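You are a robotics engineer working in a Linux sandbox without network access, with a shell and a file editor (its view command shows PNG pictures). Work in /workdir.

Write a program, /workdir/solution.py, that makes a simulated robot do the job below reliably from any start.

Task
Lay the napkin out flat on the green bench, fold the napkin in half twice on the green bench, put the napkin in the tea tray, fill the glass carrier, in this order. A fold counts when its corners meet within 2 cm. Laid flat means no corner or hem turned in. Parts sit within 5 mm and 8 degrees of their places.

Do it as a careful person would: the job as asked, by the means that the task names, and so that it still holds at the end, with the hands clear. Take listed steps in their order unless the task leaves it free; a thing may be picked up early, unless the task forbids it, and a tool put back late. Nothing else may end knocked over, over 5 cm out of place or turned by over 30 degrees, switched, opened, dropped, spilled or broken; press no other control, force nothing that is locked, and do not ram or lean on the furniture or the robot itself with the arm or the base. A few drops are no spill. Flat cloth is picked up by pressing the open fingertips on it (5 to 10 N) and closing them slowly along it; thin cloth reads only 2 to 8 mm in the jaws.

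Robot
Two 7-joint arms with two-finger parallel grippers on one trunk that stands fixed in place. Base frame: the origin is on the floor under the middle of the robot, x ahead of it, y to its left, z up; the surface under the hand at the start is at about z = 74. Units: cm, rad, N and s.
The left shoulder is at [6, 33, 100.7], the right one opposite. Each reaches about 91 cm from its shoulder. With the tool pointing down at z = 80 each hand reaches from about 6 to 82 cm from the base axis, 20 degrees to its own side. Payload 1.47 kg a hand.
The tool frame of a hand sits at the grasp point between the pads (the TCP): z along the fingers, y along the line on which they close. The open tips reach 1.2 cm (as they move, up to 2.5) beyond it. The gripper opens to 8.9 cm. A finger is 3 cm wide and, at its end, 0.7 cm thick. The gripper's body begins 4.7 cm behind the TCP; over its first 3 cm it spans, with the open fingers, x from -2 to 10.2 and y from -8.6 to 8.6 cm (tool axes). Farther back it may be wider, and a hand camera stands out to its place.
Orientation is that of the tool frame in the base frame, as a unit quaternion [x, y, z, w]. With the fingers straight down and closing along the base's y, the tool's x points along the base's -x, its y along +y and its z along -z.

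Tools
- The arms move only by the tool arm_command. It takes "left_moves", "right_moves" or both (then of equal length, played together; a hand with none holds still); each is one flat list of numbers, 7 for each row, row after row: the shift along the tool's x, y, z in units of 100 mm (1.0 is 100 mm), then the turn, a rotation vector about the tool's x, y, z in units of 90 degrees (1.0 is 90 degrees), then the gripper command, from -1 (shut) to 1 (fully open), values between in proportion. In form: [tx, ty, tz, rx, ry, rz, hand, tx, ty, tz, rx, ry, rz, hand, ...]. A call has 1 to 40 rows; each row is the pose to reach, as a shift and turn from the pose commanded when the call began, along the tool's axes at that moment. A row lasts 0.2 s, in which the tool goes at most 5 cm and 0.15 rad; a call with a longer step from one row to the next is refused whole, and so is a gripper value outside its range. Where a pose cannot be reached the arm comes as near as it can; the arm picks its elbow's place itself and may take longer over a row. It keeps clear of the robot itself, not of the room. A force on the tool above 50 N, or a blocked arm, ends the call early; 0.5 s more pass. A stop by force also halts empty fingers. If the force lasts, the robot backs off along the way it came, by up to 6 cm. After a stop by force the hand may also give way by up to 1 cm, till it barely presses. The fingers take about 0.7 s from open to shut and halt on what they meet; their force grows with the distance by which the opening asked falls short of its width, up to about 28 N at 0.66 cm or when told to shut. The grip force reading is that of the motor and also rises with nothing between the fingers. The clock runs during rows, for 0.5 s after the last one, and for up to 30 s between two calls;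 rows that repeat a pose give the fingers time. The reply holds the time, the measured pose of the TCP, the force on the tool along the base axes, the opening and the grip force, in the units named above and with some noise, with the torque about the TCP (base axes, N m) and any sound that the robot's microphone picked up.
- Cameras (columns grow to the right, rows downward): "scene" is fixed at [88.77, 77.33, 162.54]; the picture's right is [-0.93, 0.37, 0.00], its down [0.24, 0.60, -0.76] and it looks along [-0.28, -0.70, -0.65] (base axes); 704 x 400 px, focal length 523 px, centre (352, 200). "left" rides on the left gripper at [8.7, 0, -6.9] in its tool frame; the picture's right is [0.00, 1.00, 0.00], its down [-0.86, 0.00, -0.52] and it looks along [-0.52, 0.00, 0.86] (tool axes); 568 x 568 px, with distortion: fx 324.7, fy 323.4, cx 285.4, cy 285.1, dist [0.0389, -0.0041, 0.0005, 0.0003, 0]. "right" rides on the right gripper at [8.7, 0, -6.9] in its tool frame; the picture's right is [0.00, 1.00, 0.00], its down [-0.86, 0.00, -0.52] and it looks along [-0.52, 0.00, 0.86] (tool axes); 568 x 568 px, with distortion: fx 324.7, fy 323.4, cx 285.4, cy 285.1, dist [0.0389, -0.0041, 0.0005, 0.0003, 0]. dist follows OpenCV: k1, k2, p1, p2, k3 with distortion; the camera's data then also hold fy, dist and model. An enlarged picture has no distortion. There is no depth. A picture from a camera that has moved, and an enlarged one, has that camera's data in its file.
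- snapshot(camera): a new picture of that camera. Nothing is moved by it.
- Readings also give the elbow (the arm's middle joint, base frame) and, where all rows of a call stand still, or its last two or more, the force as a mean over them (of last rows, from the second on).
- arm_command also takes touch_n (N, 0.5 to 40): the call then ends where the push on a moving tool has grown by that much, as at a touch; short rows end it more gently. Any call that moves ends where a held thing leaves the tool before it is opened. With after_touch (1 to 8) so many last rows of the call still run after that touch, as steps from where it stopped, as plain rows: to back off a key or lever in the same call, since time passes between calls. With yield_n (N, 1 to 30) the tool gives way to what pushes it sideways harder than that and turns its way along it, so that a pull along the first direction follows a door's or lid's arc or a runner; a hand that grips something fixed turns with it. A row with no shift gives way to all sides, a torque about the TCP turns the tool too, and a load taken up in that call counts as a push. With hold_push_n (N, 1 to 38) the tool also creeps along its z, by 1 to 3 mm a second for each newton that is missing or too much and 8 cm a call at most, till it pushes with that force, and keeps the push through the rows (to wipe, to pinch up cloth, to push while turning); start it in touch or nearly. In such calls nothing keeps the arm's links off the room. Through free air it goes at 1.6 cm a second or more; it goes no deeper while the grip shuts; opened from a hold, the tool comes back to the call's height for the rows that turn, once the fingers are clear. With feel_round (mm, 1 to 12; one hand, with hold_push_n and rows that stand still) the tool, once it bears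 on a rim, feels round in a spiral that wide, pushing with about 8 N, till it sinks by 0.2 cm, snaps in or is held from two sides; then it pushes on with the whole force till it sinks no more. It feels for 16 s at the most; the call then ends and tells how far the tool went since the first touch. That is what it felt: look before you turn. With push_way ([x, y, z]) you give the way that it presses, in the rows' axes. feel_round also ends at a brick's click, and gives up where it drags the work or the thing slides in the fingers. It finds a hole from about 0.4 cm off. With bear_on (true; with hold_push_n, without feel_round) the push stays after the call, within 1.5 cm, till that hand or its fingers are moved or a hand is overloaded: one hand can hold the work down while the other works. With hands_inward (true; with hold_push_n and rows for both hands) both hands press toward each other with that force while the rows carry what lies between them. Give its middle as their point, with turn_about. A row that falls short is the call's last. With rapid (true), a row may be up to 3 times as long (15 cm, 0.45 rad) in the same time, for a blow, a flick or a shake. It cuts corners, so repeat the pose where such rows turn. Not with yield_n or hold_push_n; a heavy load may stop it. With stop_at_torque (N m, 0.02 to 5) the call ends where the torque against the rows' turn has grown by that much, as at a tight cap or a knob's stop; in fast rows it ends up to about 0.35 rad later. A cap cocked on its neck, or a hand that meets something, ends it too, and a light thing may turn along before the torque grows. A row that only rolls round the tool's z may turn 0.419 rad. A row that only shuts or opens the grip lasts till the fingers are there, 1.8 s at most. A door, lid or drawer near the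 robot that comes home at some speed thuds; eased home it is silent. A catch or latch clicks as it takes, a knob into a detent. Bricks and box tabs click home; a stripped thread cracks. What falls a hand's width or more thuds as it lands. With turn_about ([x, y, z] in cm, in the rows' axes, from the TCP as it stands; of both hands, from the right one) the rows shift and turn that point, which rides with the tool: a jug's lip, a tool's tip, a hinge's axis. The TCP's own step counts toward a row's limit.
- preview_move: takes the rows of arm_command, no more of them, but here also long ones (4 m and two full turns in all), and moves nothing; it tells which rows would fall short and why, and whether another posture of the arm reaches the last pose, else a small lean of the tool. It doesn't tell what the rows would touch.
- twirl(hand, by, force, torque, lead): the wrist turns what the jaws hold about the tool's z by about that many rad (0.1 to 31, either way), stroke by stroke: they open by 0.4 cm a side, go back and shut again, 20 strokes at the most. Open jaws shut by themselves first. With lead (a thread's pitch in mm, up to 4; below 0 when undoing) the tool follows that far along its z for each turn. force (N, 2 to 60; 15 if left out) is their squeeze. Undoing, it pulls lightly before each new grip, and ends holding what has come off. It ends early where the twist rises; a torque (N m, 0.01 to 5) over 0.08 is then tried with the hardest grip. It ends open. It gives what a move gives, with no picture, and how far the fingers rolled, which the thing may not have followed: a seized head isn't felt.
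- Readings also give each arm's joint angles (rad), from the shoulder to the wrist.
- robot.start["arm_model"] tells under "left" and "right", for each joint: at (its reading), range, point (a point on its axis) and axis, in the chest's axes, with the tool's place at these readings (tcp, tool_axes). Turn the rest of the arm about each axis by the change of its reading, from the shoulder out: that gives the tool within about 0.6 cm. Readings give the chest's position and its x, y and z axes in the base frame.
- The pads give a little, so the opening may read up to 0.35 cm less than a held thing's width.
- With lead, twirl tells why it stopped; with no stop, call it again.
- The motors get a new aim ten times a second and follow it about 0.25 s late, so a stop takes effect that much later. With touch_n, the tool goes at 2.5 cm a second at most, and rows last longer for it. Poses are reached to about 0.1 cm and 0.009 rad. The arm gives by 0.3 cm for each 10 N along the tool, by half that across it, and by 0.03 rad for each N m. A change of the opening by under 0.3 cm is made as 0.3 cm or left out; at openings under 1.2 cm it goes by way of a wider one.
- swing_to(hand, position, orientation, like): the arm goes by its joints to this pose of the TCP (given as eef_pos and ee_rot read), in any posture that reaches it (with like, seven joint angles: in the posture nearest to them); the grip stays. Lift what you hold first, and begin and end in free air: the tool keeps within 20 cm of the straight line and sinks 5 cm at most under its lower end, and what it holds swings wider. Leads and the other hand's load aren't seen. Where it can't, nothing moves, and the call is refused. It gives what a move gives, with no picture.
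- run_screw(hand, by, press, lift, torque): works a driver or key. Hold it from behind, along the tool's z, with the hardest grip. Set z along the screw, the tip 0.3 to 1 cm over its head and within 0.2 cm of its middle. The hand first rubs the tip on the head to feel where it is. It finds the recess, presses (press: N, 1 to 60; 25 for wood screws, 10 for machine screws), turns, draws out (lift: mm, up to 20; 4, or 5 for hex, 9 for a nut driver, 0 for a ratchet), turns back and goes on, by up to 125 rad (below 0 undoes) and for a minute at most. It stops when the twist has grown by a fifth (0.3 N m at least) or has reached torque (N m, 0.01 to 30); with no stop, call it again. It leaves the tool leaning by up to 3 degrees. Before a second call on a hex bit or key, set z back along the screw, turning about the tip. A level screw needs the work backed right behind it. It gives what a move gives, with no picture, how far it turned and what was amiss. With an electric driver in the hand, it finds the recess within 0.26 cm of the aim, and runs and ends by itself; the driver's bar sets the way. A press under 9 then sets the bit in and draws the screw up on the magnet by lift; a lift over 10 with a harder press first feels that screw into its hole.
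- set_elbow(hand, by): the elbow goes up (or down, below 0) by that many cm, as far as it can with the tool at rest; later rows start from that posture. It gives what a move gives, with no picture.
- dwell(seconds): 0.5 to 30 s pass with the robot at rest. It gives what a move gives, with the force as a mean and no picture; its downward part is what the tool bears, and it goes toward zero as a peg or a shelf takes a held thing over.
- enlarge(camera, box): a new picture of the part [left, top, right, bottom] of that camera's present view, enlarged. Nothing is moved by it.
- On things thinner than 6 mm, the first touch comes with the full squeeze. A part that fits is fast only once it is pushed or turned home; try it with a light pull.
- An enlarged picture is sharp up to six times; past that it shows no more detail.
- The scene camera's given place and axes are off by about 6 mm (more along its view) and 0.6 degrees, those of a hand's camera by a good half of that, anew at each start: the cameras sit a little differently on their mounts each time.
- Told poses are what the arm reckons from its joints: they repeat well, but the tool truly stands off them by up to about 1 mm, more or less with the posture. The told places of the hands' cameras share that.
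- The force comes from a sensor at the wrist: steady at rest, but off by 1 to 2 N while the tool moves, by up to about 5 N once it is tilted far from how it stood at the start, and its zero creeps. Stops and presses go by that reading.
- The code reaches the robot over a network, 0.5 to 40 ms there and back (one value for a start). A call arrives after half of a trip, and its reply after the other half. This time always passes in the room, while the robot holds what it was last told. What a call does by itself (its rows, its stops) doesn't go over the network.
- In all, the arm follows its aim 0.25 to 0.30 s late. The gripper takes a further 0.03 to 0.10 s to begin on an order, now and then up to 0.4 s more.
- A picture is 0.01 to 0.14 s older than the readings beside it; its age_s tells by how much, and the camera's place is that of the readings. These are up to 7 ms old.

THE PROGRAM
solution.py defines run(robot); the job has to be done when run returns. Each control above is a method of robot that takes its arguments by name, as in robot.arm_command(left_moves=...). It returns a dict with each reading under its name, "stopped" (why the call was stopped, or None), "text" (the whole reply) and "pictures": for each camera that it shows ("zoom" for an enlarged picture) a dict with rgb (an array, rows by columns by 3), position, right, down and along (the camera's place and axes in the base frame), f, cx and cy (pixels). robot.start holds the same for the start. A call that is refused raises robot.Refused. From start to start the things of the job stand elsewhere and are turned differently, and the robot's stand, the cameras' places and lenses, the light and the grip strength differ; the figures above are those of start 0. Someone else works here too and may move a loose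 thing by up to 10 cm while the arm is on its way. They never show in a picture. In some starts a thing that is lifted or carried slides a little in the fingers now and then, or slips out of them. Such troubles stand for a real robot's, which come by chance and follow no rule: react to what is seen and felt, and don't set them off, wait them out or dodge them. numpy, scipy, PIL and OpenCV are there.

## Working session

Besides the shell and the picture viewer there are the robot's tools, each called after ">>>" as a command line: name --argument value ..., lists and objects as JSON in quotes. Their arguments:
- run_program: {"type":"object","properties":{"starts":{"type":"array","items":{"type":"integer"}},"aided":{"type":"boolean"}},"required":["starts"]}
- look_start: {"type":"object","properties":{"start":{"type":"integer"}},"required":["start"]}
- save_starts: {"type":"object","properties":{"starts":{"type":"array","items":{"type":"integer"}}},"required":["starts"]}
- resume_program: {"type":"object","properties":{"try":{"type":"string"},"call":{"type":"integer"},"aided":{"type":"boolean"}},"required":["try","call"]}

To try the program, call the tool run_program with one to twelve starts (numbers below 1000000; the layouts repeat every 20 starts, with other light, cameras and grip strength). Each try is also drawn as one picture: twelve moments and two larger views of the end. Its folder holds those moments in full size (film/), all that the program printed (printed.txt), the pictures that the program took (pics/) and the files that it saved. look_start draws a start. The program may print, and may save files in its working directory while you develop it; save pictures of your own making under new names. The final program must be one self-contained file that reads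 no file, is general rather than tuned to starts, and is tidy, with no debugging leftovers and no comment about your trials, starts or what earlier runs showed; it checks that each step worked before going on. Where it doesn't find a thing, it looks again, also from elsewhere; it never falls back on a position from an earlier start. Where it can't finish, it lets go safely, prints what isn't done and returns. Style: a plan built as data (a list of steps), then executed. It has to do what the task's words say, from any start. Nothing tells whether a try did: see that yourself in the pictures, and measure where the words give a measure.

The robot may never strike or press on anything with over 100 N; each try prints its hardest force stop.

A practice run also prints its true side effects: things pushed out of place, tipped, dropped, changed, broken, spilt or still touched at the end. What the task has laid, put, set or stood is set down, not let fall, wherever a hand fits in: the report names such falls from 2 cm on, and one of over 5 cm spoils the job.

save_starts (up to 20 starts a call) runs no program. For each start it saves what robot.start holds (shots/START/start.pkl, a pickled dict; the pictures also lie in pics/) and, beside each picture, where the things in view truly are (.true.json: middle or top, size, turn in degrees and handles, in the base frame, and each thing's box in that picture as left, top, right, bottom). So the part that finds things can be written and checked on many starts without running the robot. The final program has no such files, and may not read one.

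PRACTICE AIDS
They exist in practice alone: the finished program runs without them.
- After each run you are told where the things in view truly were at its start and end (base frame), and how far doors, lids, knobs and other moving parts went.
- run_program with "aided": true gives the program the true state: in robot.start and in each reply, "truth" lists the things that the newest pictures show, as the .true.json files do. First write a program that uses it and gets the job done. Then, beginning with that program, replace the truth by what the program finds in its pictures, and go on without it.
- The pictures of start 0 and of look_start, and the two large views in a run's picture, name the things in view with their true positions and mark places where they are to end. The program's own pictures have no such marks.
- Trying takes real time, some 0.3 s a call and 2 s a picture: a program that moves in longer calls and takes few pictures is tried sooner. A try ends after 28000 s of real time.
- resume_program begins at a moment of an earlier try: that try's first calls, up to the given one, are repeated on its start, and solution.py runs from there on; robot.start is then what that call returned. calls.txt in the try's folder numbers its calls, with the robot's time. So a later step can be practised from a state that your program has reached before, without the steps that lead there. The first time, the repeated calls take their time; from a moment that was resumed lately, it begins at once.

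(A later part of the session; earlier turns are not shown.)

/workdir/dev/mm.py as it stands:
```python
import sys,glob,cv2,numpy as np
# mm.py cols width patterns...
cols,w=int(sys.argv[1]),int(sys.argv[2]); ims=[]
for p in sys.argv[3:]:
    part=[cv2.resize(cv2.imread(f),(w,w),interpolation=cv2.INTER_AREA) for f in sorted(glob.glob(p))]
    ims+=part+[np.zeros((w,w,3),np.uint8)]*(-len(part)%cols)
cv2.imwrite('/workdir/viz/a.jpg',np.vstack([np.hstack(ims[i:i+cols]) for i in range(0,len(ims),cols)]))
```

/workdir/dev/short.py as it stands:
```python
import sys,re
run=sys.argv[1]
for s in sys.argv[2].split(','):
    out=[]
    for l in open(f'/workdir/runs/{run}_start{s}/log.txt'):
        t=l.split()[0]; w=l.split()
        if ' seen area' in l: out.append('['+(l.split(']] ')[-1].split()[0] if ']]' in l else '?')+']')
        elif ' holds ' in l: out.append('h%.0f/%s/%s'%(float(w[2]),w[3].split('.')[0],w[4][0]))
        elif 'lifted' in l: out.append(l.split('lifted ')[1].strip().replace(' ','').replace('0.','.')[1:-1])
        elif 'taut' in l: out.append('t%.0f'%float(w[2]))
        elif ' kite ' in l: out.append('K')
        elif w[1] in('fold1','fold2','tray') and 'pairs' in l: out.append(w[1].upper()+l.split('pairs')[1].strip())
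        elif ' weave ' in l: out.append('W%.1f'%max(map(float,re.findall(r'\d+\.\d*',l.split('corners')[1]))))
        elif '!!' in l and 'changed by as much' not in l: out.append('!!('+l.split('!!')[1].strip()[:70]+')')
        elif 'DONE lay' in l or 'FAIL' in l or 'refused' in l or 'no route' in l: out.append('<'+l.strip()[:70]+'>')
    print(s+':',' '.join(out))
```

```bash
cd /workdir; cp -r parts parts_v11; python3 dev/h9.py '06[0-7]*' | cut -c1-230; cat dev/k1.py
```

```text
060_start97 : 0.0, shift2: -0.1, skew2: 0, hem2: 1.2, push2: 9, aside3: 1.5, skew: 0.6, taut: 0.1, trail2: 45, asym: 0, free2: 0.5, near: 1.8, open2: 6.8}
060_start97  [1, 0, 3, 2] strip out [ 0.5  0.0] x [-0.0 -0.0 -0.2  0.2] | hung [-0.8  1.0  0.3 -0.4] x [ 0.1 -0.7 -0.2  0.7] | end [-1.1  1.0  0.6 -0.3] x [ 0.1 -0.8 -0.4  1.0] 2.28]  [0.41, 0.22] 
061_start95 : 0.0, shift2: -0.1, skew2: 0, hem2: 1.2, push2: 9, aside3: 1.5, skew: 0.6, taut: 0.1, trail2: 45, asym: 0, free2: 0.5, near: 1.8, open2: 6.8}
061_start95  [2, 1, 0, 3] strip out [-0.3  0.8] x [ 0.0 -0.1  0.1 -0.1] | hung [-0.1 -0.2  1.5 -1.2] x [ 0.2  0.1 -0.5  0.4] | end [-0.5 -0.3  1.3 -0.5] x [ 0.3  0.0 -0.6  0.2] 2.25]  [0.29, 0.24] 
062_start97 : 0.0, shift2: 0.0, skew2: 0, hem2: 1.2, push2: 9, aside3: 1.5, skew: 0.6, taut: -0.05, trail2: 45, asym: 0, free2: 0.3, near: 1.8, open2: 8.9, extra: 4.0}
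062_start97  [1, 0, 3, 2] strip out [ 0.5 -0.0] x [ 0.1  0.1 -0.3  0.1] | hung [-0.6  0.9  0.0 -0.3] x [-0.6 -1.2  0.6  1.1] | end [-0.4  1.2 -0.2 -0.5] x [-0.5 -0.6  0.4  0.8] 2.22]  [0.41, 0.33] 
063_start97 : 0.0, shift2: 0.2, skew2: 0, hem2: 1.2, push2: 9, aside3: 1.5, skew: 0.6, taut: -0.05, trail2: 0, asym: 0, free2: 0.3, near: 1.8, open2: 8.9, extra: 0.0, dir2: -1}
064_start95 : 0.0, shift2: 0.2, skew2: 0, hem2: 1.2, push2: 9, aside3: 1.5, skew: 0.6, taut: -0.05, trail2: 0, asym: 0, free2: 0.3, near: 1.8, open2: 8.9, extra: 0.0, dir2: 1}
064_start95  [2, 1, 0, 3] strip out [-0.3  0.8] x [-0.1 -0.2  0.3  0.1] | hung [-0.5 -0.7  1.5 -0.2] x [ 0.1 -0.4  0.2  0.0] | end [-1.3 -1.2  2.2  0.4] x [ 0.5 -0.0 -0.3 -0.2] 3.61]  [0.29, 0.33] 
065_start97 : 0.0, shift2: 0.2, skew2: 0, hem2: 1.2, push2: 9, aside3: 1.5, skew: 0.6, taut: -0.05, trail2: 0, asym: 0, free2: 0.3, near: 1.8, open2: 6.8, extra: 0.0, dir2: -1}
066_start97 : 0.0, shift2: 0.5, skew2: 0, hem2: 1.2, push2: 9, aside3: 1.5, skew: 0.6, taut: -0.05, trail2: 35, asym: 0, free2: 0.3, near: 1.8, open2: 8.9, extra: 0.0, dir2: 1}
066_start97  [1, 0, 3, 2] strip out [ 0.5 -0.0] x [ 0.1  0.1 -0.3  0.1] | hung [ 0.2  1.7 -0.8 -1.2] x [ 0.7  0.7 -0.7 -0.7] | end [-0.1  2.1 -0.8 -1.2] x [ 0.7  0.3 -0.8 -0.1] 3.25]  [0.81, 0.33] 
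067_start97 : 0.0, shift2: 0.5, skew2: 0, hem2: 1.2, push2: 9, aside3: 1.5, skew: 0.6, taut: -0.05, trail2: 35, asym: 0, free2: 0.3, near: 1.8, open2: 8.9, extra: 0.0, dir2: 1}
067_start97  [1, 0, 3, 2] strip out [ 0.5 -0.0] x [ 0.1  0.1 -0.3  0.1] | hung [ 0.2  1.4 -0.5 -1.2] x [ 0.2 -0.7 -0.2  0.6] | end [-0.4  1.6 -0.3 -1.0] x [-0.1 -1.1 -0.0  1.3] 3.47]  [0.3, 0.93] 
import sys,re,glob,numpy as np
# per hem lay: how far each true corner is from the corner of the best-fitting parallelogram of the others
def C(l): return np.array(eval(re.search(r'\[\[.*?\]\]',l).group(0)))
for pat in sys.argv[1:]:
  for f in sorted(glob.glob('/workdir/runs/'+pat+'/log.txt')):
    out=[]; held=[]; 
    for l in open(f):
        w=l.split()
        if w[1]=='holds': kind=w[4]; way=w[3].split('.')[0]; H=[np.array(eval(m)) for m in re.findall(r': \((\[[^\]]*\])',l)]; prev=last; held=[int(np.linalg.norm(prev[:,:2]-h,axis=1).argmin()) for h in H]
        if w[1]=='laid' and kind=='hem': out.append('|%s held%s'%(way,''.join(map(str,held))))
        if w[1]=='stroke': out.append('s')
        if w[1]=='seen' and '[[' in l:
            last=C(l); a=float(l.split(']] ')[1].split()[0])
            if a>0.85:
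                s=np.linalg.norm(last-np.roll(last,-1,0),axis=1); d=np.linalg.norm(last[:2]-last[2:],axis=1)
                short=[min(34-s[k],34-s[k-1]) for k in range(4)]
                out.append('%.2f(%s)'%(a,' '.join('%d:%.1f'%(k,v) for k,v in enumerate(short) if v>1.0)))
        if w[1]=='DONE': out.append('DONE')
    print(f.split('/')[-2],' '.join(out).replace(' s s ',' S ').replace('()',''))
```

```bash
cd /workdir; for r in 060_start97 061_start95 062_start97; do echo $r; grep -E "fold1|gathered|shut|hung|landed|fold2|sides" runs/$r/log.txt | cut -c1-220; done; ls runs/*/views*_stack.pkl | wc -l; ls runs/*/views*_tray.pkl | wc -l; ls runs/*/views*_strip.pkl | wc -l; python3 dev/h9.py '053*' | cut -c1-200
```

```text
060_start97
147 fold1 call 0 [[49.9, -30.5, 74.1], [49.9, -30.0, 74.2], [50.2, 3.5, 74.2], [49.8, 3.5, 74.1]] 0.5 75.5 pairs [0.41 0.51 34.]
154 sides [[50.09 -30.19]
164 gathered [(1.85, 10.0), (1.59, 7.5)] call 10 [[50.9, -27.6, 74.1], [50.9, -27.1, 74.2], [49.9, 1.2, 74.2], [49.5, 1.2, 74.1]] 0.43 77.0 pairs [0.41 0.51 28.83]
166 shut [0.41, 0.22] call 12 [[49.9, -27.7, 74.1], [49.8, -27.1, 74.2], [50.2, 0.5, 74.3], [49.7, 0.7, 74.1]] 0.42 77.2 pairs [0.57 0.62 28.4]
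168 hung way 270 call 14 [[47.9, 3.8, 75.0], [48.7, 1.7, 76.8], [49.3, 3.7, 76.4], [48.4, 3.8, 75.7]] 0.07 93.0 pairs [0.86 1.14 2.88]
174 landed call 15 [[47.8, -5.4, 74.1], [48.7, -7.5, 74.1], [49.6, -6.7, 74.1], [48.2, -5.8, 74.4]] 0.25 77.3 pairs [0.64 1.2 2.28]
174 fold2 call 15 [[47.8, -5.4, 74.1], [48.7, -7.5, 74.1], [49.6, -6.7, 74.1], [48.2, -5.8, 74.4]] 0.25 77.3 pairs [0.64 1.2 2.28]
061_start95
275 fold1 call 0 [[52.8, 4.2, 74.6], [52.6, -29.6, 74.6], [52.7, -29.9, 75.1], [52.6, 3.4, 74.5]] 0.52 75.5 pairs [0.59 0.83 34.1]
280 sides [[53.47 -30.33]
288 gathered [(1.72, 11.3), (1.72, 9.0)] call 8 [[52.8, 1.9, 74.5], [53.3, -26.8, 74.6], [53.5, -27.0, 75.1], [52.6, 1.0, 74.6]] 0.43 77.0 pairs [0.57 0.93 28.91]
290 shut [0.29, 0.24] call 10 [[52.4, 0.8, 74.5], [52.5, -26.9, 74.6], [52.6, -27.1, 75.1], [52.2, 0.1, 74.6]] 0.41 77.3 pairs [0.55 0.73 27.91]
292 hung way 270 call 12 [[51.2, 2.1, 75.2], [51.8, 0.7, 76.9], [51.9, -0.3, 76.8], [52.1, 5.6, 77.9]] 0.09 93.0 pairs [1.01 2.28 6.]
298 landed call 13 [[51.1, -5.1, 75.1], [51.7, -6.7, 74.1], [52.0, -6.9, 74.1], [51.9, -6.9, 75.1]] 0.24 77.4 pairs [0.36 1. 2.25]
298 fold2 call 13 [[51.1, -5.1, 75.1], [51.7, -6.7, 74.1], [52.0, -6.9, 74.1], [51.9, -6.9, 75.1]] 0.24 77.4 pairs [0.36 1. 2.25]
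062_start97
147 fold1 call 0 [[49.9, -30.5, 74.1], [49.9, -30.0, 74.2], [50.2, 3.5, 74.2], [49.8, 3.5, 74.1]] 0.5 75.5 pairs [0.41 0.51 34.]
154 sides [[50.03, -30.34], [50.35, 3.65]] [33.7 -13.19] [50.81 -13.35] 179.46
163 gathered [(4.74, 9.2), (4.88, 8.6)] call 10 [[50.8, -28.0, 74.1], [50.8, -27.4, 74.2], [49.6, 1.8, 74.2], [49.2, 1.9, 74.1]] 0.44 77.0 pairs [0.42 0.61 29.94]
169 gathered [(1.85, 10.6), (1.7, 7.9)] call 14 [[51.3, -24.6, 74.1], [51.1, -24.0, 74.2], [50.7, -1.1, 74.2], [50.4, -1.1, 74.1]] 0.35 78.3 pairs [0.32 0.64 23.52]
171 shut [0.41, 0.33] call 17 [[50.6, -25.1, 74.1], [50.4, -24.3, 74.2], [50.3, -2.2, 74.3], [49.9, -2.0, 74.2]] 0.34 79.1 pairs [0.46 0.83 23.11]
173 hung way 269 call 20 [[47.3, 3.8, 74.7], [47.8, 1.7, 76.2], [49.6, 3.8, 75.9], [49.1, 3.8, 75.6]] 0.08 92.0 pairs [0.58 2.01 2.78]
179 landed call 22 [[46.8, -8.3, 74.1], [46.9, -10.0, 74.0], [49.9, -9.0, 74.2], [49.2, -8.9, 74.2]] 0.22 78.6 pairs [0.71 1.71 3.18]
188 fold2 call 26 [[46.6, -8.3, 74.1], [46.7, -9.9, 74.1], [48.0, -10.0, 74.4], [47.6, -9.7, 74.4]] 0.25 76.9 pairs [0.5 0.97 2.22]
11
6
25
053_start100 [0, 1, 2, 3] strip out [-0.6  0.3] x [-0.1  0.1  0.1 -0.0] | hung [ 0.9 -0.5 -0.5  0.0] x [ 0.6  0.4 -0.5 -0.5] | end [ 0.8 -1.1 -0.1  0.4] x [ 0.6  0.5 -0.6 -0.5] 1.9]  [0.32, 0.32] 
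053_start81  [1, 0, 3, 2] strip out [ 0.9  0.0] x [-0.1 -0.1  0.1  0.2] | hung [-0.8  1.2  0.0 -0.5] x [ 0.2 -0.1 -0.2  0.2] | end [-1.6  1.2  0.2  0.1] x [ 1.1  0.1 -0.4 -0.7] 3.]  [0.32, 0.36] 
053_start81  [2, 1, 0, 3] strip out [-0.3  0.8] x [ 0.1  0.1 -0.2 -0.0] | hung [-1.4  0.9  0.8 -0.4] x [ 3.4 -1.3 -3.5  1.4] | end [-3.3  0.2  4.0 -0.8] x [ 3.5 -1.5 -3.8  1.8] 10.31]  [0.72, 1.04] 
053_start82  [1, 0, 3, 2] strip out [ 0.2 -0.0] x [ 0.8 -1.9  0.1  1.0] | hung [-0.4  0.5  0.3 -0.3] x [ 0.8 -2.4 -0.2  1.7] | end [-3.2 -1.1  2.1  2.2] x [ 1.7 -0.0 -1.4 -0.3] 6.1]  [0.34, 0.23] 
053_start84  [1, 2, 3, 0] strip out [-0.1 -0.6] x [-2.0  0.3  1.1  0.6] | hung [ 1.0 -1.1 -0.8  1.0] x [-2.9  2.9  2.1 -2.2] | end [-3.6 -2.2 -0.9  6.6] x [-3.6  4.1  3.8 -4.3] 12.18]  [0.92, 0.96] 
053_start86  [2, 3, 0, 1] strip out [-0.4 -0.4] x [-0.2  0.1  0.5 -0.4] | hung [ 0.6 -0.4 -0.3  0.2] x [-0.1 -0.7  0.8  0.0] | end [-1.3 -1.6  1.3  1.5] x [-0.0 -0.0  0.4 -0.3] 3.11]  [0.45, 0.35] 
053_start94  [1, 0, 3, 2] strip out [ 0.1  0.7] x [ 0.1 -0.3 -0.3  0.5] | hung [-0.4  1.0  0.0 -0.6] x [ 0.4 -0.0 -0.6  0.3] | end [-0.6  1.2 -0.2 -0.6] x [ 1.0  0.2 -1.1 -0.2] 2.17]  [0.68, 0.33] 
053_start95  [2, 1, 0, 3] strip out [-0.3  0.8] x [-0.2 -0.3  0.3  0.1] | hung [ 0.1  0.1  0.1 -0.4] x [-0.7 -1.1  1.4  0.3] | end [-1.0 -0.6  1.0  0.6] x [-0.4 -2.3  1.8  0.9] 4.32]  [0.99, 0.29] 
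053_start97  [1, 0, 3, 2] strip out [ 0.5  0.0] x [-0.1 -0.1 -0.1  0.3] | hung [-0.6  1.2 -0.3 -0.4] x [ 0.4  0.7 -1.0 -0.2] | end [-1.4  1.2  0.1  0.2] x [ 0.8  0.7 -1.0 -0.4] 2.61]  [0.33, 0.3] 
053_start97  [2, 1, 0, 3] strip out [ 0.0  0.7] x [ 0.1  0.1 -0.0 -0.2] | hung [ 0.2  0.5  0.3 -1.0] x [-0.2 -0.5  0.5  0.3] | end [-0.9  0.0  0.9  0.0] x [ 0.1 -0.4  0.4 -0.1] 1.84]  [0.33, 0.22] 
053_start99  [1, 2, 3, 0] strip out [-0.7  0.4] x [-1.6  1.0  0.4  0.3] | hung [ 1.6 -0.4 -0.6 -0.6] x [-2.9  0.3  0.2  2.4] | end [-0.6 -0.9  0.9  0.7] x [-5.5  1.2  2.2  2.1] 7.85]  [1.15, 0.26] 
```

```bash
cd /workdir; ls -d runs/053*; python3 dev/short.py 053 81,82,84,86,87,88,94,95,97,99,100 | cut -c1-900
```

```text
runs/053_start100
runs/053_start81
runs/053_start82
runs/053_start84
runs/053_start86
runs/053_start87
runs/053_start88
runs/053_start91
runs/053_start94
runs/053_start95
runs/053_start97
runs/053_start99
81: [0.17] h31/None/a .2 K [0.5] h5/6/h .2 t26 [0.97] [0.99] W0.6 [0.99] [0.99] W0.9 <134 DONE lay_flat> .2,.2 [0.51] [0.51] FOLD1[0.14 0.93 34.06] [0.27] FOLD2[0.33 1.17 3.] [0.26] TRAY[0.84 0.93 2.14] [0.26] h30/None/a .16 K [0.31] h25/6/a K [0.31] h24/6/a .2 t39 [0.64] h24/6/a !!(stopped in row 2 (left hand): the held thing left the tool; the comman) .0 [0.64] h11/6/h .16 t25 [0.63] h9/186/h .2,.16 K [0.34] h27/186/a K [0.42] h25/186/a .2 t38 [0.56] h8/6/h .2 t30 [0.98] [0.98] W0.5 [0.98] W0.5 <465 DONE lay_flat> .2,.2 [0.51] [0.51] FOLD1[0.32 0.91 34.21] [0.32] FOLD2[3.07 3.37 10.31]
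82: [0.17] h31/None/a .19 K [0.56] h24/184/a K [0.51] h24/184/a .23 t28 [0.71] h7/184/h .19 t36 [0.58] [0.58] h26/4/a .19,.0 [0.55] h29/4/a K [0.35] h27/184/a K [0.35] h31/4/a [0.35] h26/4/a .19,.42 t32 [0.54] h7/184/h .19 t27 K [0.29] h28/4/a .8 t26 [0.59] h25/4/a .19 t24 [0.61] h24/4/a [0.61] h26/184/a .23,.19 t35 [0.58] h5/184/h .15 t34 [0.6] h7/4/h .19,.19 t26 [0.93] [0.96] W0.9 [0.97] W1.0 <427 DONE lay_flat> .19,.19 [0.5] [0.5] FOLD1[0.99 2.77 33.4] [0.25] FOLD2[1.12 2.87 6.1]
84: [0.17] h31/None/a .2 K [0.42] h26/174/a K [0.52] h24/174/a .65 t26 [0.85] h13/174/h [0.88] [0.95] W1.6 h5/-6/h .16,.16 t29 [0.98] [0.99] W0.8 [0.99] W0.8 <229 DONE lay_flat> .2,.2 [0.52] [0.52] FOLD1[0.73 2.3 34.11] [0.32] FOLD2[1.31 7.72 12.18] [0.32] h27/-6/a .0,.32 [0.28] h33/-6/a K [0.37] h25/174/a K [0.36] h24/174/a .07 [0.27] h25/-6/a .29 t30 [0.53] h25/174/a .2,.32 t30 [0.55] h22/174/a .32 t33 [0.58] h23/174/a .4 t30 [0.53] h17/174/h [0.54] h26/174/a .2,.29 t25 [0.52] h4/174/h .16 t28 [0.52] h11/-6/h .24,.24 t25 [0.92] <584 FAIL the napkin did not come to lie flat>
86: [0.17] h31/None/a .2 K [0.53] h26/180/a K [0.45] h25/180/a .65 t26 [0.77] h10/0/h [0.78] h5/0/h .2,.15 t29 [0.79] h4/180/h .15,.2 t26 [0.91] [0.92] [0.92] h3/180/h .15,.2 t26 [0.94] [0.93] [0.93] h5/180/h .15,.25 t28 [0.93] [0.91] [0.91] h3/0/h .2,.25 t24 [0.92] [0.98] W1.2 h1/180/h .15,.2 t28 [0.97] [1.0] W1.1 h3/180/h .15,.15 t29 [0.97] [0.99] W0.7 [0.98] W0.6 <467 DONE lay_flat> .2,.2 [0.51] [0.51] FOLD1[0.5 1.4 33.8] [0.26] FOLD2[0.3 1.08 3.11] [0.21] TRAY[0.61 1. 3.85]
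87: [0.17] h31/None/a .2 K [0.41] h14/180/h [0.44] h9/180/h .16,.24 t30 [0.77] h0/0/h .2,.2 t26 [0.98] [0.99] W1.1 h3/0/h .2,.16 t28 [0.97] [0.97] W2.8 h8/180/h .2,.16 t31 [0.97] [0.98] W1.7 h10/0/h .2,.2 t26 [0.95] [0.97] W2.2 h13/0/h .2,.2 t26 [0.96] [0.98] W1.9 h13/0/h .16,.2 t27 [0.95] [0.96] W3.0 h16/0/h .2,.2 t26 [0.96] [0.97] W1.8 h18/0/h .2,.2 t26 [0.96] [0.96] W1.8 h19/0/h .16,.16 t26 [0.96] <570 FAIL the napkin did not come to lie flat>
88: [0.17] h31/None/a .18 K [0.56] h7/180/h .15 t28 [0.96] [0.97] W2.6 h8/180/h .18,.15 t28 [0.97] [1.0] W1.3 h-1/0/h .22,.22 t26 [0.98] [1.0] W1.1 h6/0/h .22,.18 t26 [0.99] [0.99] W1.2 h7/180/h .22,.18 t29 [0.98] [1.0] W1.2 h5/0/h .18,.22 t26 [0.98] [1.0] W1.2 h7/0/h .15,.22 t27 [0.98] [1.0] W1.3 h8/0/h .18,.18 t26 [1.0] [1.0] W1.2 h8/180/h .18,.18 t29 [0.97] [0.98] W1.2 <575 FAIL the napkin did not come to lie flat>
94: [0.17] h47/None/a .2 K [0.4] h31/180/a K [0.43] h26/0/a .15 t42 [0.41] h7/180/h .15 t28 [0.87] h5/0/h .24,.2 t29 [0.96] [0.99] W1.2 h3/0/h .2,.2 t26 [0.98] [1.0] W0.8 [0.98] W0.7 <291 DONE lay_flat> .2,.2 [0.5] [0.5] FOLD1[0.42 1.14 33.51] [0.26] FOLD2[1.06 1.44 2.17] [0.23] TRAY[0.73 1.12 1.84] [0.23] h30/None/a .15 K [0.33] h29/180/a K [0.38] h12/0/h [0.39] h7/0/h .0,.2 [0.37] h10/0/h .0 [0.37] h13/0/h .0 [0.37] h9/0/h !!(stopped in row 4 (left hand): the arm was blocked (forearm on somethin) .0 [0.37] h12/0/h !!(stopped in row 3 (left hand): the arm was blocked; the commanded pose ) 3.17 [0.37] h16/0/h .0 [0.37] h15/0/h !!(stopped in row 3 (left hand): the arm was blocked; the commanded pose ) 3.17 [0.37] h18/0/h !!(stopped in row 3 (left hand): the arm was blocked; the commanded pose ) 3.23 [0.37] h19/0/h .0 [0.37] h21/0/h !!(stopped in row 3 (left hand): the arm was blocked (for
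95: [0.17] h30/None/a .24 K [0.52] h25/180/a K [0.4] h24/0/a .15 t41 [0.38] h7/180/h !!(left hand out of reach, approached as far as the arm can: row 7 (row 7) !!(left hand out of reach, approached as far as the arm can: row 1 (row 1) [0.38] h10/180/h !!(left hand out of reach, approached as far as the arm can: row 6 (row 6) !!(left hand out of reach, approached as far as the arm can: row 1 (row 1) [0.38] h13/180/h !!(left hand out of reach, approached as far as the arm can: row 7 (row 7) !!(left hand out of reach, approached as far as the arm can: row 1 (row 1) [0.38] h16/180/h !!(left hand out of reach, approached as far as the arm can: row 6 (row 6) !!(left hand out of reach, approached as far as the arm can: row 1 (row 1) [0.38] h19/180/h !!(left hand out of reach, approached as far as the arm can: row 7 (row 7) !!(left hand out of reach, approached as far as the arm can: row 1 (row 
97: [0.17] h30/None/a .18 K [0.44] h6/0/h .18 t26 [0.97] [0.99] W0.5 [0.98] W0.6 <113 DONE lay_flat> .18,.18 [0.5] [0.5] FOLD1[0.41 0.51 34.] [0.27] FOLD2[0.62 1.5 2.61] [0.25] TRAY[0.71 1.22 2.71] [0.25] h31/None/a .3 K [0.24] K [0.21] [0.25] h31/None/a .18 K [0.34] h7/180/h .3 !!(stopped in row 1 (left hand): the held thing left the tool; the comman) K [0.35] h8/0/h .15 t29 [0.49] h24/180/a .37,.15 t32 [0.52] h7/0/h .0 [0.5] h11/0/h .18 t28 [0.95] [0.99] W0.9 h2/0/h .0,.22 [0.93] h7/0/h .22 t26 [0.96] [0.97] W0.8 [0.99] W0.8 <517 DONE lay_flat> .18,.18 [0.51] [0.51] FOLD1[0.1 0.73 33.61] [0.26] FOLD2[0.36 1.02 1.84] [0.19] [0.19] TRAY[0.36 0.45 1.22]
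99: [0.17] h31/None/a .16 K [0.61] h26/180/a K [0.53] h6/180/h .16 t29 [0.99] [1.0] W0.7 [1.0] W0.6 <119 DONE lay_flat> .19,.19 [0.52] [0.52] FOLD1[0.46 2.7 34.36] !!(left hand out of reach, approached as far as the arm can: row 3 (row 3) !!(left hand out of reach, approached as far as the arm can: row 1 (row 1) !!(left hand out of reach, approached as far as the arm can: row 1 (row 1) !!(left hand out of reach, approached as far as the arm can: row 1 (row 1) !!(left hand out of reach, approached as far as the arm can: row 1 (row 1) !!(left hand out of reach, approached as far as the arm can: row 1 (row 1) [0.29] FOLD2[0.3 1.85 7.85] [0.29] h10/0/h .19,.45 t19 [0.47] h26/180/a .35,.32 t28 [0.7] h26/180/a .35 t27 [0.71] h26/180/a .35 t28 [0.62] h26/180/a .38 t26 [0.57] h25/180/a [0.58] h7/0/h .16,.16 t28 [0.84] h5/180/h .19,.19 t28 [0.87] [0.89] h6/0/h .83,.26 t25 [0.89] [0.9] h4/180/h !!
100: [0.17] h31/None/a .24 K [0.48] h25/182/a K [0.46] h7/2/h .21 t26 [0.99] [1.0] W0.6 <140 DONE lay_flat> .21,.21 [0.51] [0.51] FOLD1[0.32 0.63 34.01] [0.26] FOLD2[0.51 1.17 1.9] [0.21] TRAY[1.16 1.68 2.51] [0.21] h30/None/a .0 !!(stopped in row 1 (right hand): the held thing left the tool; the comma) [0.21] h31/None/a .21 K [0.18] K [0.24] h14/2/h .21 [0.26] h30/None/a .17 K [0.45] h28/182/a .21 t27 [0.75] h15/2/h [0.78] h6/2/h .17,.0 [0.72] h10/2/h .21 t21 [0.88] [0.94] W2.2 h2/2/h .17,.21 t26 [0.96] [1.0] W1.0 h3/182/h .17,.17 t31 K [0.38] h26/182/a K [0.39] h23/182/a .24 t28 [0.92] <581 FAIL the napkin did not come to lie flat>
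```

```bash
cd /workdir; ls runs/053*/d*_tray.jpg; python3 dev/mm.py 3 1500 'runs/053*/d*_tray.jpg'; for s in 81 86 94 97 100; do grep -E "EXP|fold2|gathered|shut|up call|landed|ironed|tray call" runs/053_start$s/log.txt | tail -9 | cut -c1-200; done
```

```text
runs/053_start100/d20_tray.jpg
runs/053_start81/d21_tray.jpg
runs/053_start86/d51_tray.jpg
runs/053_start94/d30_tray.jpg
runs/053_start97/d20_tray.jpg
runs/053_start97/d62_tray.jpg
295 ironed [(76.71, [0.7, -0.9, 3.8])]
332 ironed [(76.52, [0.4, -2.5, 3.5]), (76.89, [-0.8, 1.1, 4.])]
395 ironed [(76.67, [0.6, -1.8, 4.4])]
418 ironed [(76.68, [0.6, -3.3, 3.3]), (76.72, [-1.3, 2., 5.])]
490 landed call 280 [[47.9, 3.2, 74.1], [51.6, -30.6, 74.1], [51.8, -30.9, 74.1], [48.2, 2.4, 74.4]] 0.5 75.9 pairs [0.36 0.91 34.32]
516 gathered [1.8, 1.72] call 297 [[48.2, -0.2, 74.1], [51.9, -26.8, 74.1], [52.1, -27.1, 74.1], [48.5, -1.0, 74.4]] 0.4 77.8 pairs [0.36 0.91 27.18]
518 shut [0.72, 1.04] call 298 [[47.8, 0.0, 74.1], [51.1, -26.7, 74.1], [51.2, -27.0, 74.1], [48.2, -0.8, 74.4]] 0.39 78.0 pairs [0.32 0.94 27.21]
526 landed call 301 [[40.3, -3.5, 74.3], [43.2, -7.0, 74.2], [48.5, -9.9, 74.5], [46.4, -7.5, 74.2]] 0.26 78.3 pairs [3.2 3.24 10.4]
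536 fold2 call 307 [[40.7, -2.9, 74.3], [43.4, -6.4, 74.2], [48.7, -9.4, 74.6], [46.7, -7.1, 74.2]] 0.32 76.2 pairs [3.07 3.37 10.31]
534 shut [0.45, 0.35] call 310 [[51.0, -16.5, 75.2], [50.2, -16.1, 74.2], [51.1, -40.9, 74.3], [51.3, -40.4, 74.2]] 0.38 77.9 pairs [0.55 1.34 24.82]
541 landed call 313 [[51.2, -22.6, 75.0], [50.2, -22.6, 74.1], [49.8, -25.1, 74.1], [49.8, -25.5, 74.1]] 0.2 78.3 pairs [0.4 1.35 3.34]
552 fold2 call 319 [[49.7, -22.5, 74.9], [49.0, -22.3, 74.1], [49.3, -25.1, 74.1], [49.3, -25.4, 74.1]] 0.26 76.6 pairs [0.3 1.08 3.11]
568 gathered [3.67] call 329 [[50.7, -24.0, 75.0], [50.0, -23.7, 74.1], [50.0, -26.4, 74.1], [49.9, -26.8, 74.1]] 0.16 78.1 pairs [0.41 1.18 3.1]
570 shut [0.45] call 330 [[51.5, -25.1, 74.7], [50.7, -24.7, 74.1], [50.4, -27.4, 74.1], [50.3, -27.9, 74.3]] 0.15 78.2 pairs [0.55 1.08 3.23]
572 up call 331 [[50.8, -24.4, 78.0], [50.4, -25.7, 77.6], [49.7, -28.7, 78.1], [49.4, -27.4, 80.1]] 0.09 87.3 pairs [1.42 2.4 4.44]
578 landed call 333 [[55.7, -52.6, 75.3], [55.6, -53.0, 74.5], [56.2, -55.8, 74.5], [56.3, -56.5, 74.7]] 0.16 79.2 pairs [0.73 0.9 3.99]
580 ironed [0.5 0.1 3.1] 75.81
584 tray call 338 [[56.0, -52.4, 75.4], [55.8, -52.8, 74.5], [56.5, -55.5, 74.5], [56.6, -56.1, 74.5]] 0.21 77.8 pairs [0.61 1. 3.85]
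368 fold2 call 189 [[48.9, -21.2, 74.1], [49.7, -23.0, 74.1], [48.5, -23.0, 74.9], [47.6, -22.6, 74.5]] 0.26 76.8 pairs [1.06 1.44 2.17]
382 gathered [1.8] call 198 [[48.7, -20.8, 74.2], [49.6, -22.5, 74.1], [48.2, -22.7, 75.5], [47.5, -22.3, 74.5]] 0.15 78.6 pairs [1.28 1.93 2.36]
384 shut [0.4] call 199 [[48.2, -20.9, 74.1], [49.2, -22.4, 74.1], [47.6, -23.0, 75.6], [46.9, -22.5, 74.7]] 0.14 78.9 pairs [1.24 1.8 2.65]
386 up call 200 [[48.5, -22.8, 76.9], [48.9, -24.0, 77.7], [46.5, -20.8, 79.4], [46.3, -21.7, 78.3]] 0.09 87.8 pairs [1.44 1.5 4.35]
392 landed call 202 [[49.0, -48.9, 74.7], [49.0, -49.8, 74.5], [48.8, -50.8, 75.6], [48.0, -50.2, 75.1]] 0.13 79.8 pairs [0.92 1.12 2.11]
395 ironed [0.6 1. 5.5] 75.9
398 tray call 207 [[50.5, -50.0, 74.6], [50.1, -51.1, 74.5], [50.6, -51.7, 75.3], [49.4, -51.1, 74.7]] 0.23 77.7 pairs [0.73 1.12 1.84]
404 EXP {tries: 9, until: 560, shift1: 0.0, shift2: 0.0, hem2: 1.4, push2: 10, aside3: 1.0, skew: 0.6}
445 ironed [(76.53, [0.1, 0.5, 3.6])]
579 shut [0.33, 0.22] call 326 [[49.4, 1.2, 74.1], [49.5, -24.5, 74.1], [49.6, -24.4, 74.1], [49.3, 0.3, 74.2]] 0.37 78.2 pairs [0.14 0.91 25.7]
587 landed call 329 [[50.3, -7.0, 74.1], [49.4, -7.8, 74.1], [50.0, -8.8, 74.1], [49.7, -7.9, 74.3]] 0.22 78.7 pairs [0.37 0.97 1.82]
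597 fold2 call 335 [[50.8, -6.8, 74.1], [49.9, -7.6, 74.1], [50.4, -8.6, 74.1], [50.2, -7.6, 74.3]] 0.26 76.3 pairs [0.36 1.02 1.84]
611 gathered [1.85] call 344 [[51.2, -7.0, 74.1], [50.3, -7.7, 74.1], [50.8, -8.7, 74.1], [50.7, -7.8, 74.3]] 0.17 78.4 pairs [0.46 0.93 1.75]
612 shut [0.96] call 345 [[51.3, -7.2, 74.1], [50.4, -7.8, 74.1], [50.8, -8.7, 74.1], [50.7, -8.0, 74.3]] 0.17 78.2 pairs [0.41 0.73 1.58]
615 up call 346 [[50.4, -10.0, 75.6], [49.6, -10.0, 76.1], [49.6, -11.1, 76.0], [49.8, -9.2, 76.6]] 0.09 87.4 pairs [0.94 0.96 2.]
622 landed call 348 [[59.0, -40.6, 74.5], [57.9, -40.7, 74.5], [58.0, -41.4, 74.5], [58.0, -40.9, 74.7]] 0.17 79.4 pairs [0.3 0.54 1.28]
624 ironed [-0.3 0.2 2.6] 75.81
630 tray call 355 [[59.0, -41.3, 74.5], [58.0, -41.3, 74.5], [58.0, -42.0, 74.5], [58.0, -41.6, 74.7]] 0.19 78.9 pairs [0.36 0.45 1.22]
268 landed call 132 [[65.4, -49.8, 74.5], [64.1, -51.1, 74.5], [63.5, -50.1, 74.7], [64.0, -48.6, 74.6]] 0.17 79.8 pairs [1.18 1.58 2.5]
271 ironed [0.1 0.1 2.7] 75.82
274 tray call 137 [[65.4, -49.8, 74.5], [64.2, -51.2, 74.5], [63.5, -50.3, 74.7], [64.0, -48.7, 74.6]] 0.21 78.8 pairs [1.16 1.68 2.51]
279 EXP {tries: 9, until: 560, shift1: 0.0, shift2: 0.0, hem2: 0.8, push2: 10, aside3: 2.5, skew: 0.6}
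385 ironed [(76.47, [0.6, -1.4, 2.3])]
392 ironed [(76.56, [0.5, 0.7, 3.2])]
429 ironed [(76.75, [1.5, -3., 3.3]), (76.52, [-0.5, 2.5, 4.3])]
480 ironed [(76.6, [0.2, -1.8, 2.9]), (76.51, [-0.7, 1.8, 3.5])]
575 ironed [(76.59, [0.8, -1.4, 3.5])]
```

View /workdir/viz/a.jpg

```text
read_image /workdir/viz/a.jpg failed: ret.returncode=1, ret.stderr=b'convert: the picture is 4500x3000 pixels; each side may be at most 4096\n'
```

```bash
cd /workdir; python3 dev/mm.py 3 480 'runs/053*/d*_tray.jpg'
```

```text
(no output)
```

View /workdir/viz/a.jpg

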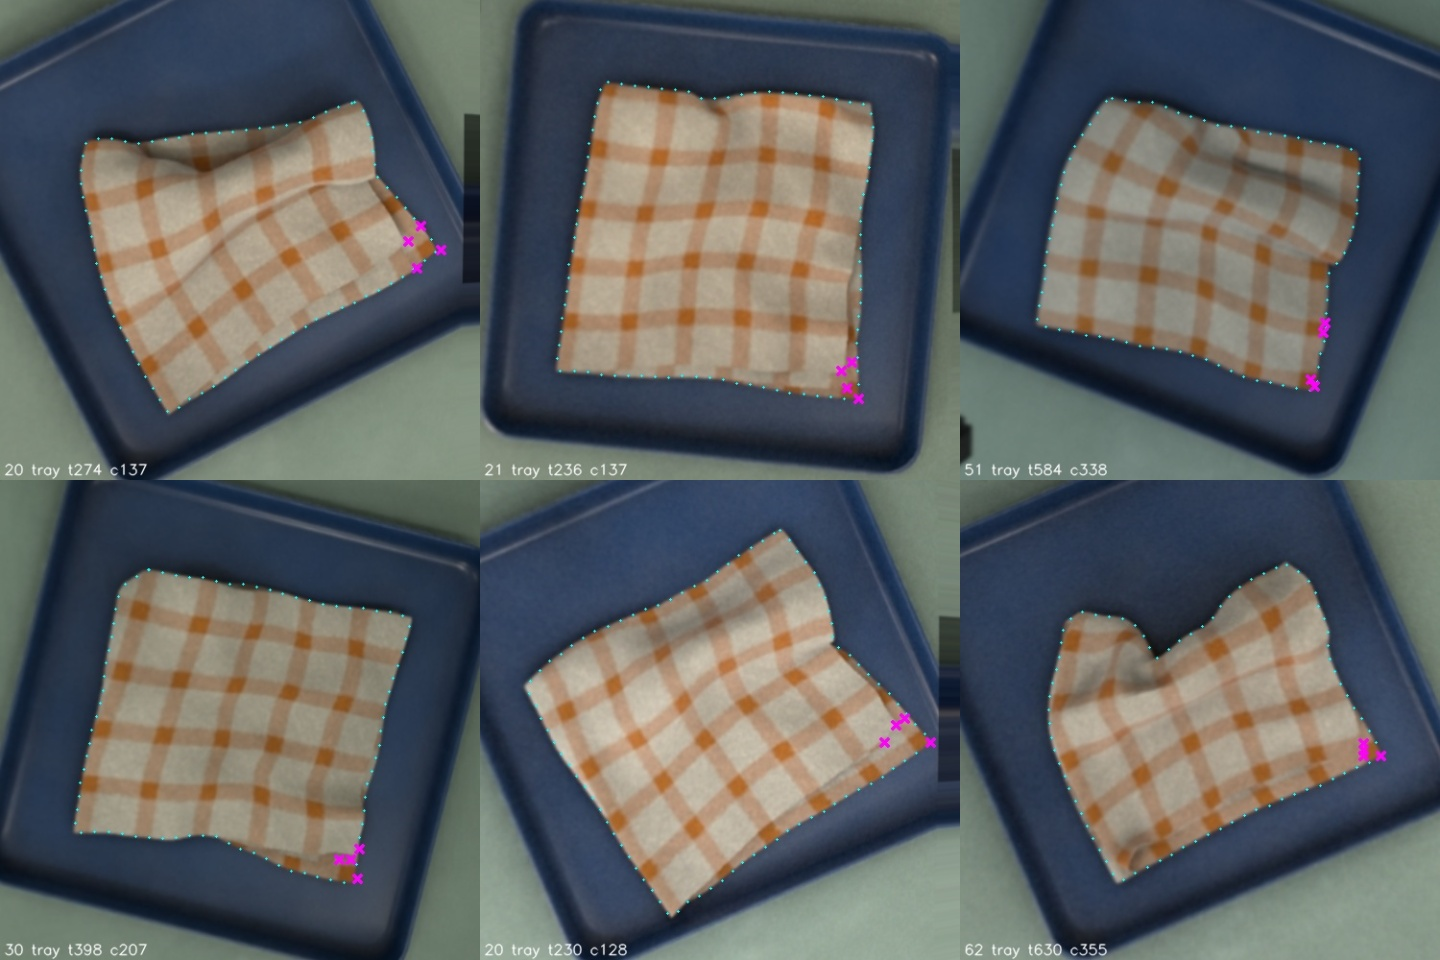

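```bash
cd /workdir; python3 dev/k1.py '053_start88' '053_start87' '053_start86' '053_start94' '053_start100' '053_start84'; grep -E "weave |holds" runs/053_start88/log.txt | cut -c1-210; ls runs/053_start88/d*aim* | head -30; python3 dev/mm.py 6 260 'runs/053_start88/d*aim.jpg'
```

```text
053_start88 |180 held01 0.96(0:3.1 1:1.0 2:1.0 3:3.8) S 0.97(0:1.9 3:3.6) |180 held01 0.97(0:1.2 3:2.1) S 1.00(3:1.7) |0 held32 0.98(3:1.7) S 1.00(3:1.6) |0 held32 0.99(3:2.2) S 0.99(3:1.7) |180 held01 0.98(2:1.1 3:1.9) S 1.00(3:1.5) |0 held32 0.98(3:1.7) S 1.00(3:1.5) |0 held32 0.98(3:2.5) S 1.00(3:1.8) |0 held32 1.00(3:1.9) S 1.00(3:1.5) |180 held01 0.97(2:1.4 3:1.7) S 0.98(0:1.4 3:1.4)
053_start87 |180 held30 |0 held21 0.98 S 0.99 |0 held21 0.97(1:3.9) S 0.97(0:2.1 1:3.6) |180 held23 0.97(0:2.0 1:2.5 2:1.3 3:1.3) S 0.98(1:3.8) |0 held10 0.95(0:2.0 1:4.4) S 0.97(1:3.7 2:1.4) |0 held10 0.96(0:1.9 1:3.1 2:1.2 3:1.2) S 0.98(1:2.6) |0 held10 0.95(1:4.1 2:2.3) S 0.96(1:4.3 2:2.1) |0 held10 0.96(1:4.1 2:1.9) S 0.97(1:4.5) |0 held10 0.96(0:1.5 1:4.2) S 0.96(1:3.2 2:1.4) |0 held10 0.96(0:1.0 1:4.0 2:1.3 3:1.0)
053_start86 |0 held02 |180 held12 0.91(0:1.2 1:1.2 2:1.5 3:2.5) S 0.92(2:1.6 3:2.2) 0.92(2:1.6 3:2.2) |180 held12 0.94(0:2.2 3:2.3) S 0.93(0:1.1 1:1.1 2:1.3 3:2.0) 0.93(0:1.1 1:1.1 2:1.3 3:2.0) |180 held12 0.93(0:2.0 1:1.4 2:1.4 3:2.3) S 0.91(0:1.3 1:1.3 2:1.6 3:2.1) 0.91(0:1.3 1:1.3 2:1.6 3:2.1) |0 held03 0.92(0:1.6 3:3.7) S 0.98(3:2.0) |180 held12 0.97(0:1.3 1:1.3 2:1.5 3:2.5) S 1.00(3:1.7) |180 held12 0.97(0:1.8 3:1.2) S 0.99 s 0.98 DONE
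053_start94 |180 held30 0.87(0:1.9 3:2.1) |0 held21 0.96(2:1.5) S 0.99(2:1.1) |0 held21 0.98 S 1.00 s 0.98 DONE
053_start100 |2 held21 0.99 S 1.00 DONE |2 held23 0.88(2:2.8 3:2.7) S 0.94(2:1.6 3:1.5) |2 held23 0.96(2:2.2 3:2.1) S 1.00(3:1.6) |182 held10 0.92(0:5.9 3:2.6)
053_start84 0.88(0:2.7 1:2.7) S 0.95(1:1.3) |-6 held32 0.98 S 0.99 s 0.99 DONE |174 held12 |-6 held10 0.92(0:1.4 1:1.2 2:1.2 3:1.4)
25 holds 30.72 None any {right: ([32.38, -25.17], 0.91, (0, 1), [64., 0., 0.], 154)} None
48 holds 6.63 180.0 hem {left: ([49.9, -5.9], 0.92, (1, 1), [151., -0., 0.], 61), right: ([31.15, -30.8], 0.91, (0, 1), [74., -0., 0.], 164)} {left: 180.0, right: 91.78}
107 weave 99 area 0.95 corners [0.02 0.02 0.37 2.65] hems [0.36 0.35 0.25 0.49]
107 holds 7.98 180.0 hem {left: ([34.45, -0.89], 0.93, (1, 1), [83., 1., 7.], 173), right: ([33.79, -32.76], 0.89, (0, 1), [176., -0., 0.], 266)} {left: 75.61, right: 179.99}
164 weave 100 area 0.98 corners [0.05 0.43 0.38 1.26] hems [0.28 0.29 0.3 0.19]
164 holds -0.57 0.0 hem {left: ([64.81, -1.68], 0.0, (0, 0), [187., -0., -0.], 97), right: ([65.35, -35.33], 0.94, (0, 0), [176., -0., 0.], 266)} {left: 180.0, right: 180.00}
215 weave 100 area 0.98 corners [0.05 0.48 0.8 1.14] hems [0.25 0.29 0.35 0.33]
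215 holds 6.27 0.0 hem {left: ([67.53, -3.27], 0.65, (1, 0), [180., 7., -0.], 90), right: ([65.16, -36.21], 0.95, (0, 0), [175., -0., 0.], 265)} {left: 179.99, right: 179.99}
279 weave 100 area 0.99 corners [0.05 0.48 0.71 1.22] hems [0.28 0.29 0.4 0.24]
279 holds 6.64 180.0 hem {left: ([33.1, -0.97], 0.82, (1, 1), [86., 0., 7.], 176), right: ([31.74, -34.08], 0.91, (0, 1), [177., -0., 0.], 267)} {left: 82.97, right: 179.99}
334 weave 100 area 0.99 corners [0.1 0.41 0.61 1.19] hems [0.33 0.35 0.36 0.22]
334 holds 4.86 0.0 hem {left: ([66.11, -3.54], 0.63, (1, 0), [185., 7., 1.], 95), right: ([65.65, -37.15], 0.95, (0, 0), [174., -0., 0.], 264)} {left: 180.0, right: 180.00}
392 weave 100 area 0.99 corners [0.05 0.58 0.75 1.21] hems [0.28 0.33 0.47 0.23]
392 holds 6.51 0.0 hem {left: ([65.54, -2.43], 0.64, (1, 0), [183., 7., 0.], 93), right: ([65.08, -36.07], 0.95, (0, 0), [175., -0., 0.], 265)} {left: 180.0, right: 180.00}
455 weave 100 area 0.98 corners [0.14 0.5 0.7 1.31] hems [0.31 0.3 0.38 0.44]
455 holds 8.13 0.0 hem {left: ([68., -3.61], 0.63, (1, 0), [177., 7., -0.], 87), right: ([64.82, -36.52], 0.94, (0, 0), [174., -0., 0.], 264)} {left: 180.0, right: 180.0}
517 weave 100 area 0.99 corners [0.08 0.59 0.61 1.22] hems [0.26 0.3 0.37 0.31]
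517 holds 8.21 180.0 hem {left: ([32.87, -0.38], 0.88, (1, 1), [79., 1., 7.], 169), right: ([31.99, -34.28], 0.93, (0, 1), [181., -0., -0.], 271)} {left: 79.70, right: 180.0}
575 weave 100 area 0.97 corners [0.04 0.85 0.59 1.23] hems [0.28 0.27 0.51 0.31]
runs/053_start88/d02_aim.jpg
runs/053_start88/d04_aim.jpg
runs/053_start88/d07_aim.jpg
runs/053_start88/d08_aim.jpg
runs/053_start88/d11_aim.jpg
runs/053_start88/d12_aim.jpg
runs/053_start88/d15_aim.jpg
runs/053_start88/d16_aim.jpg
runs/053_start88/d19_aim.jpg
runs/053_start88/d20_aim.jpg
runs/053_start88/d23_aim.jpg
runs/053_start88/d24_aim.jpg
runs/053_start88/d27_aim.jpg
runs/053_start88/d28_aim.jpg
runs/053_start88/d31_aim.jpg
runs/053_start88/d32_aim.jpg
runs/053_start88/d35_aim.jpg
runs/053_start88/d36_aim.jpg
```

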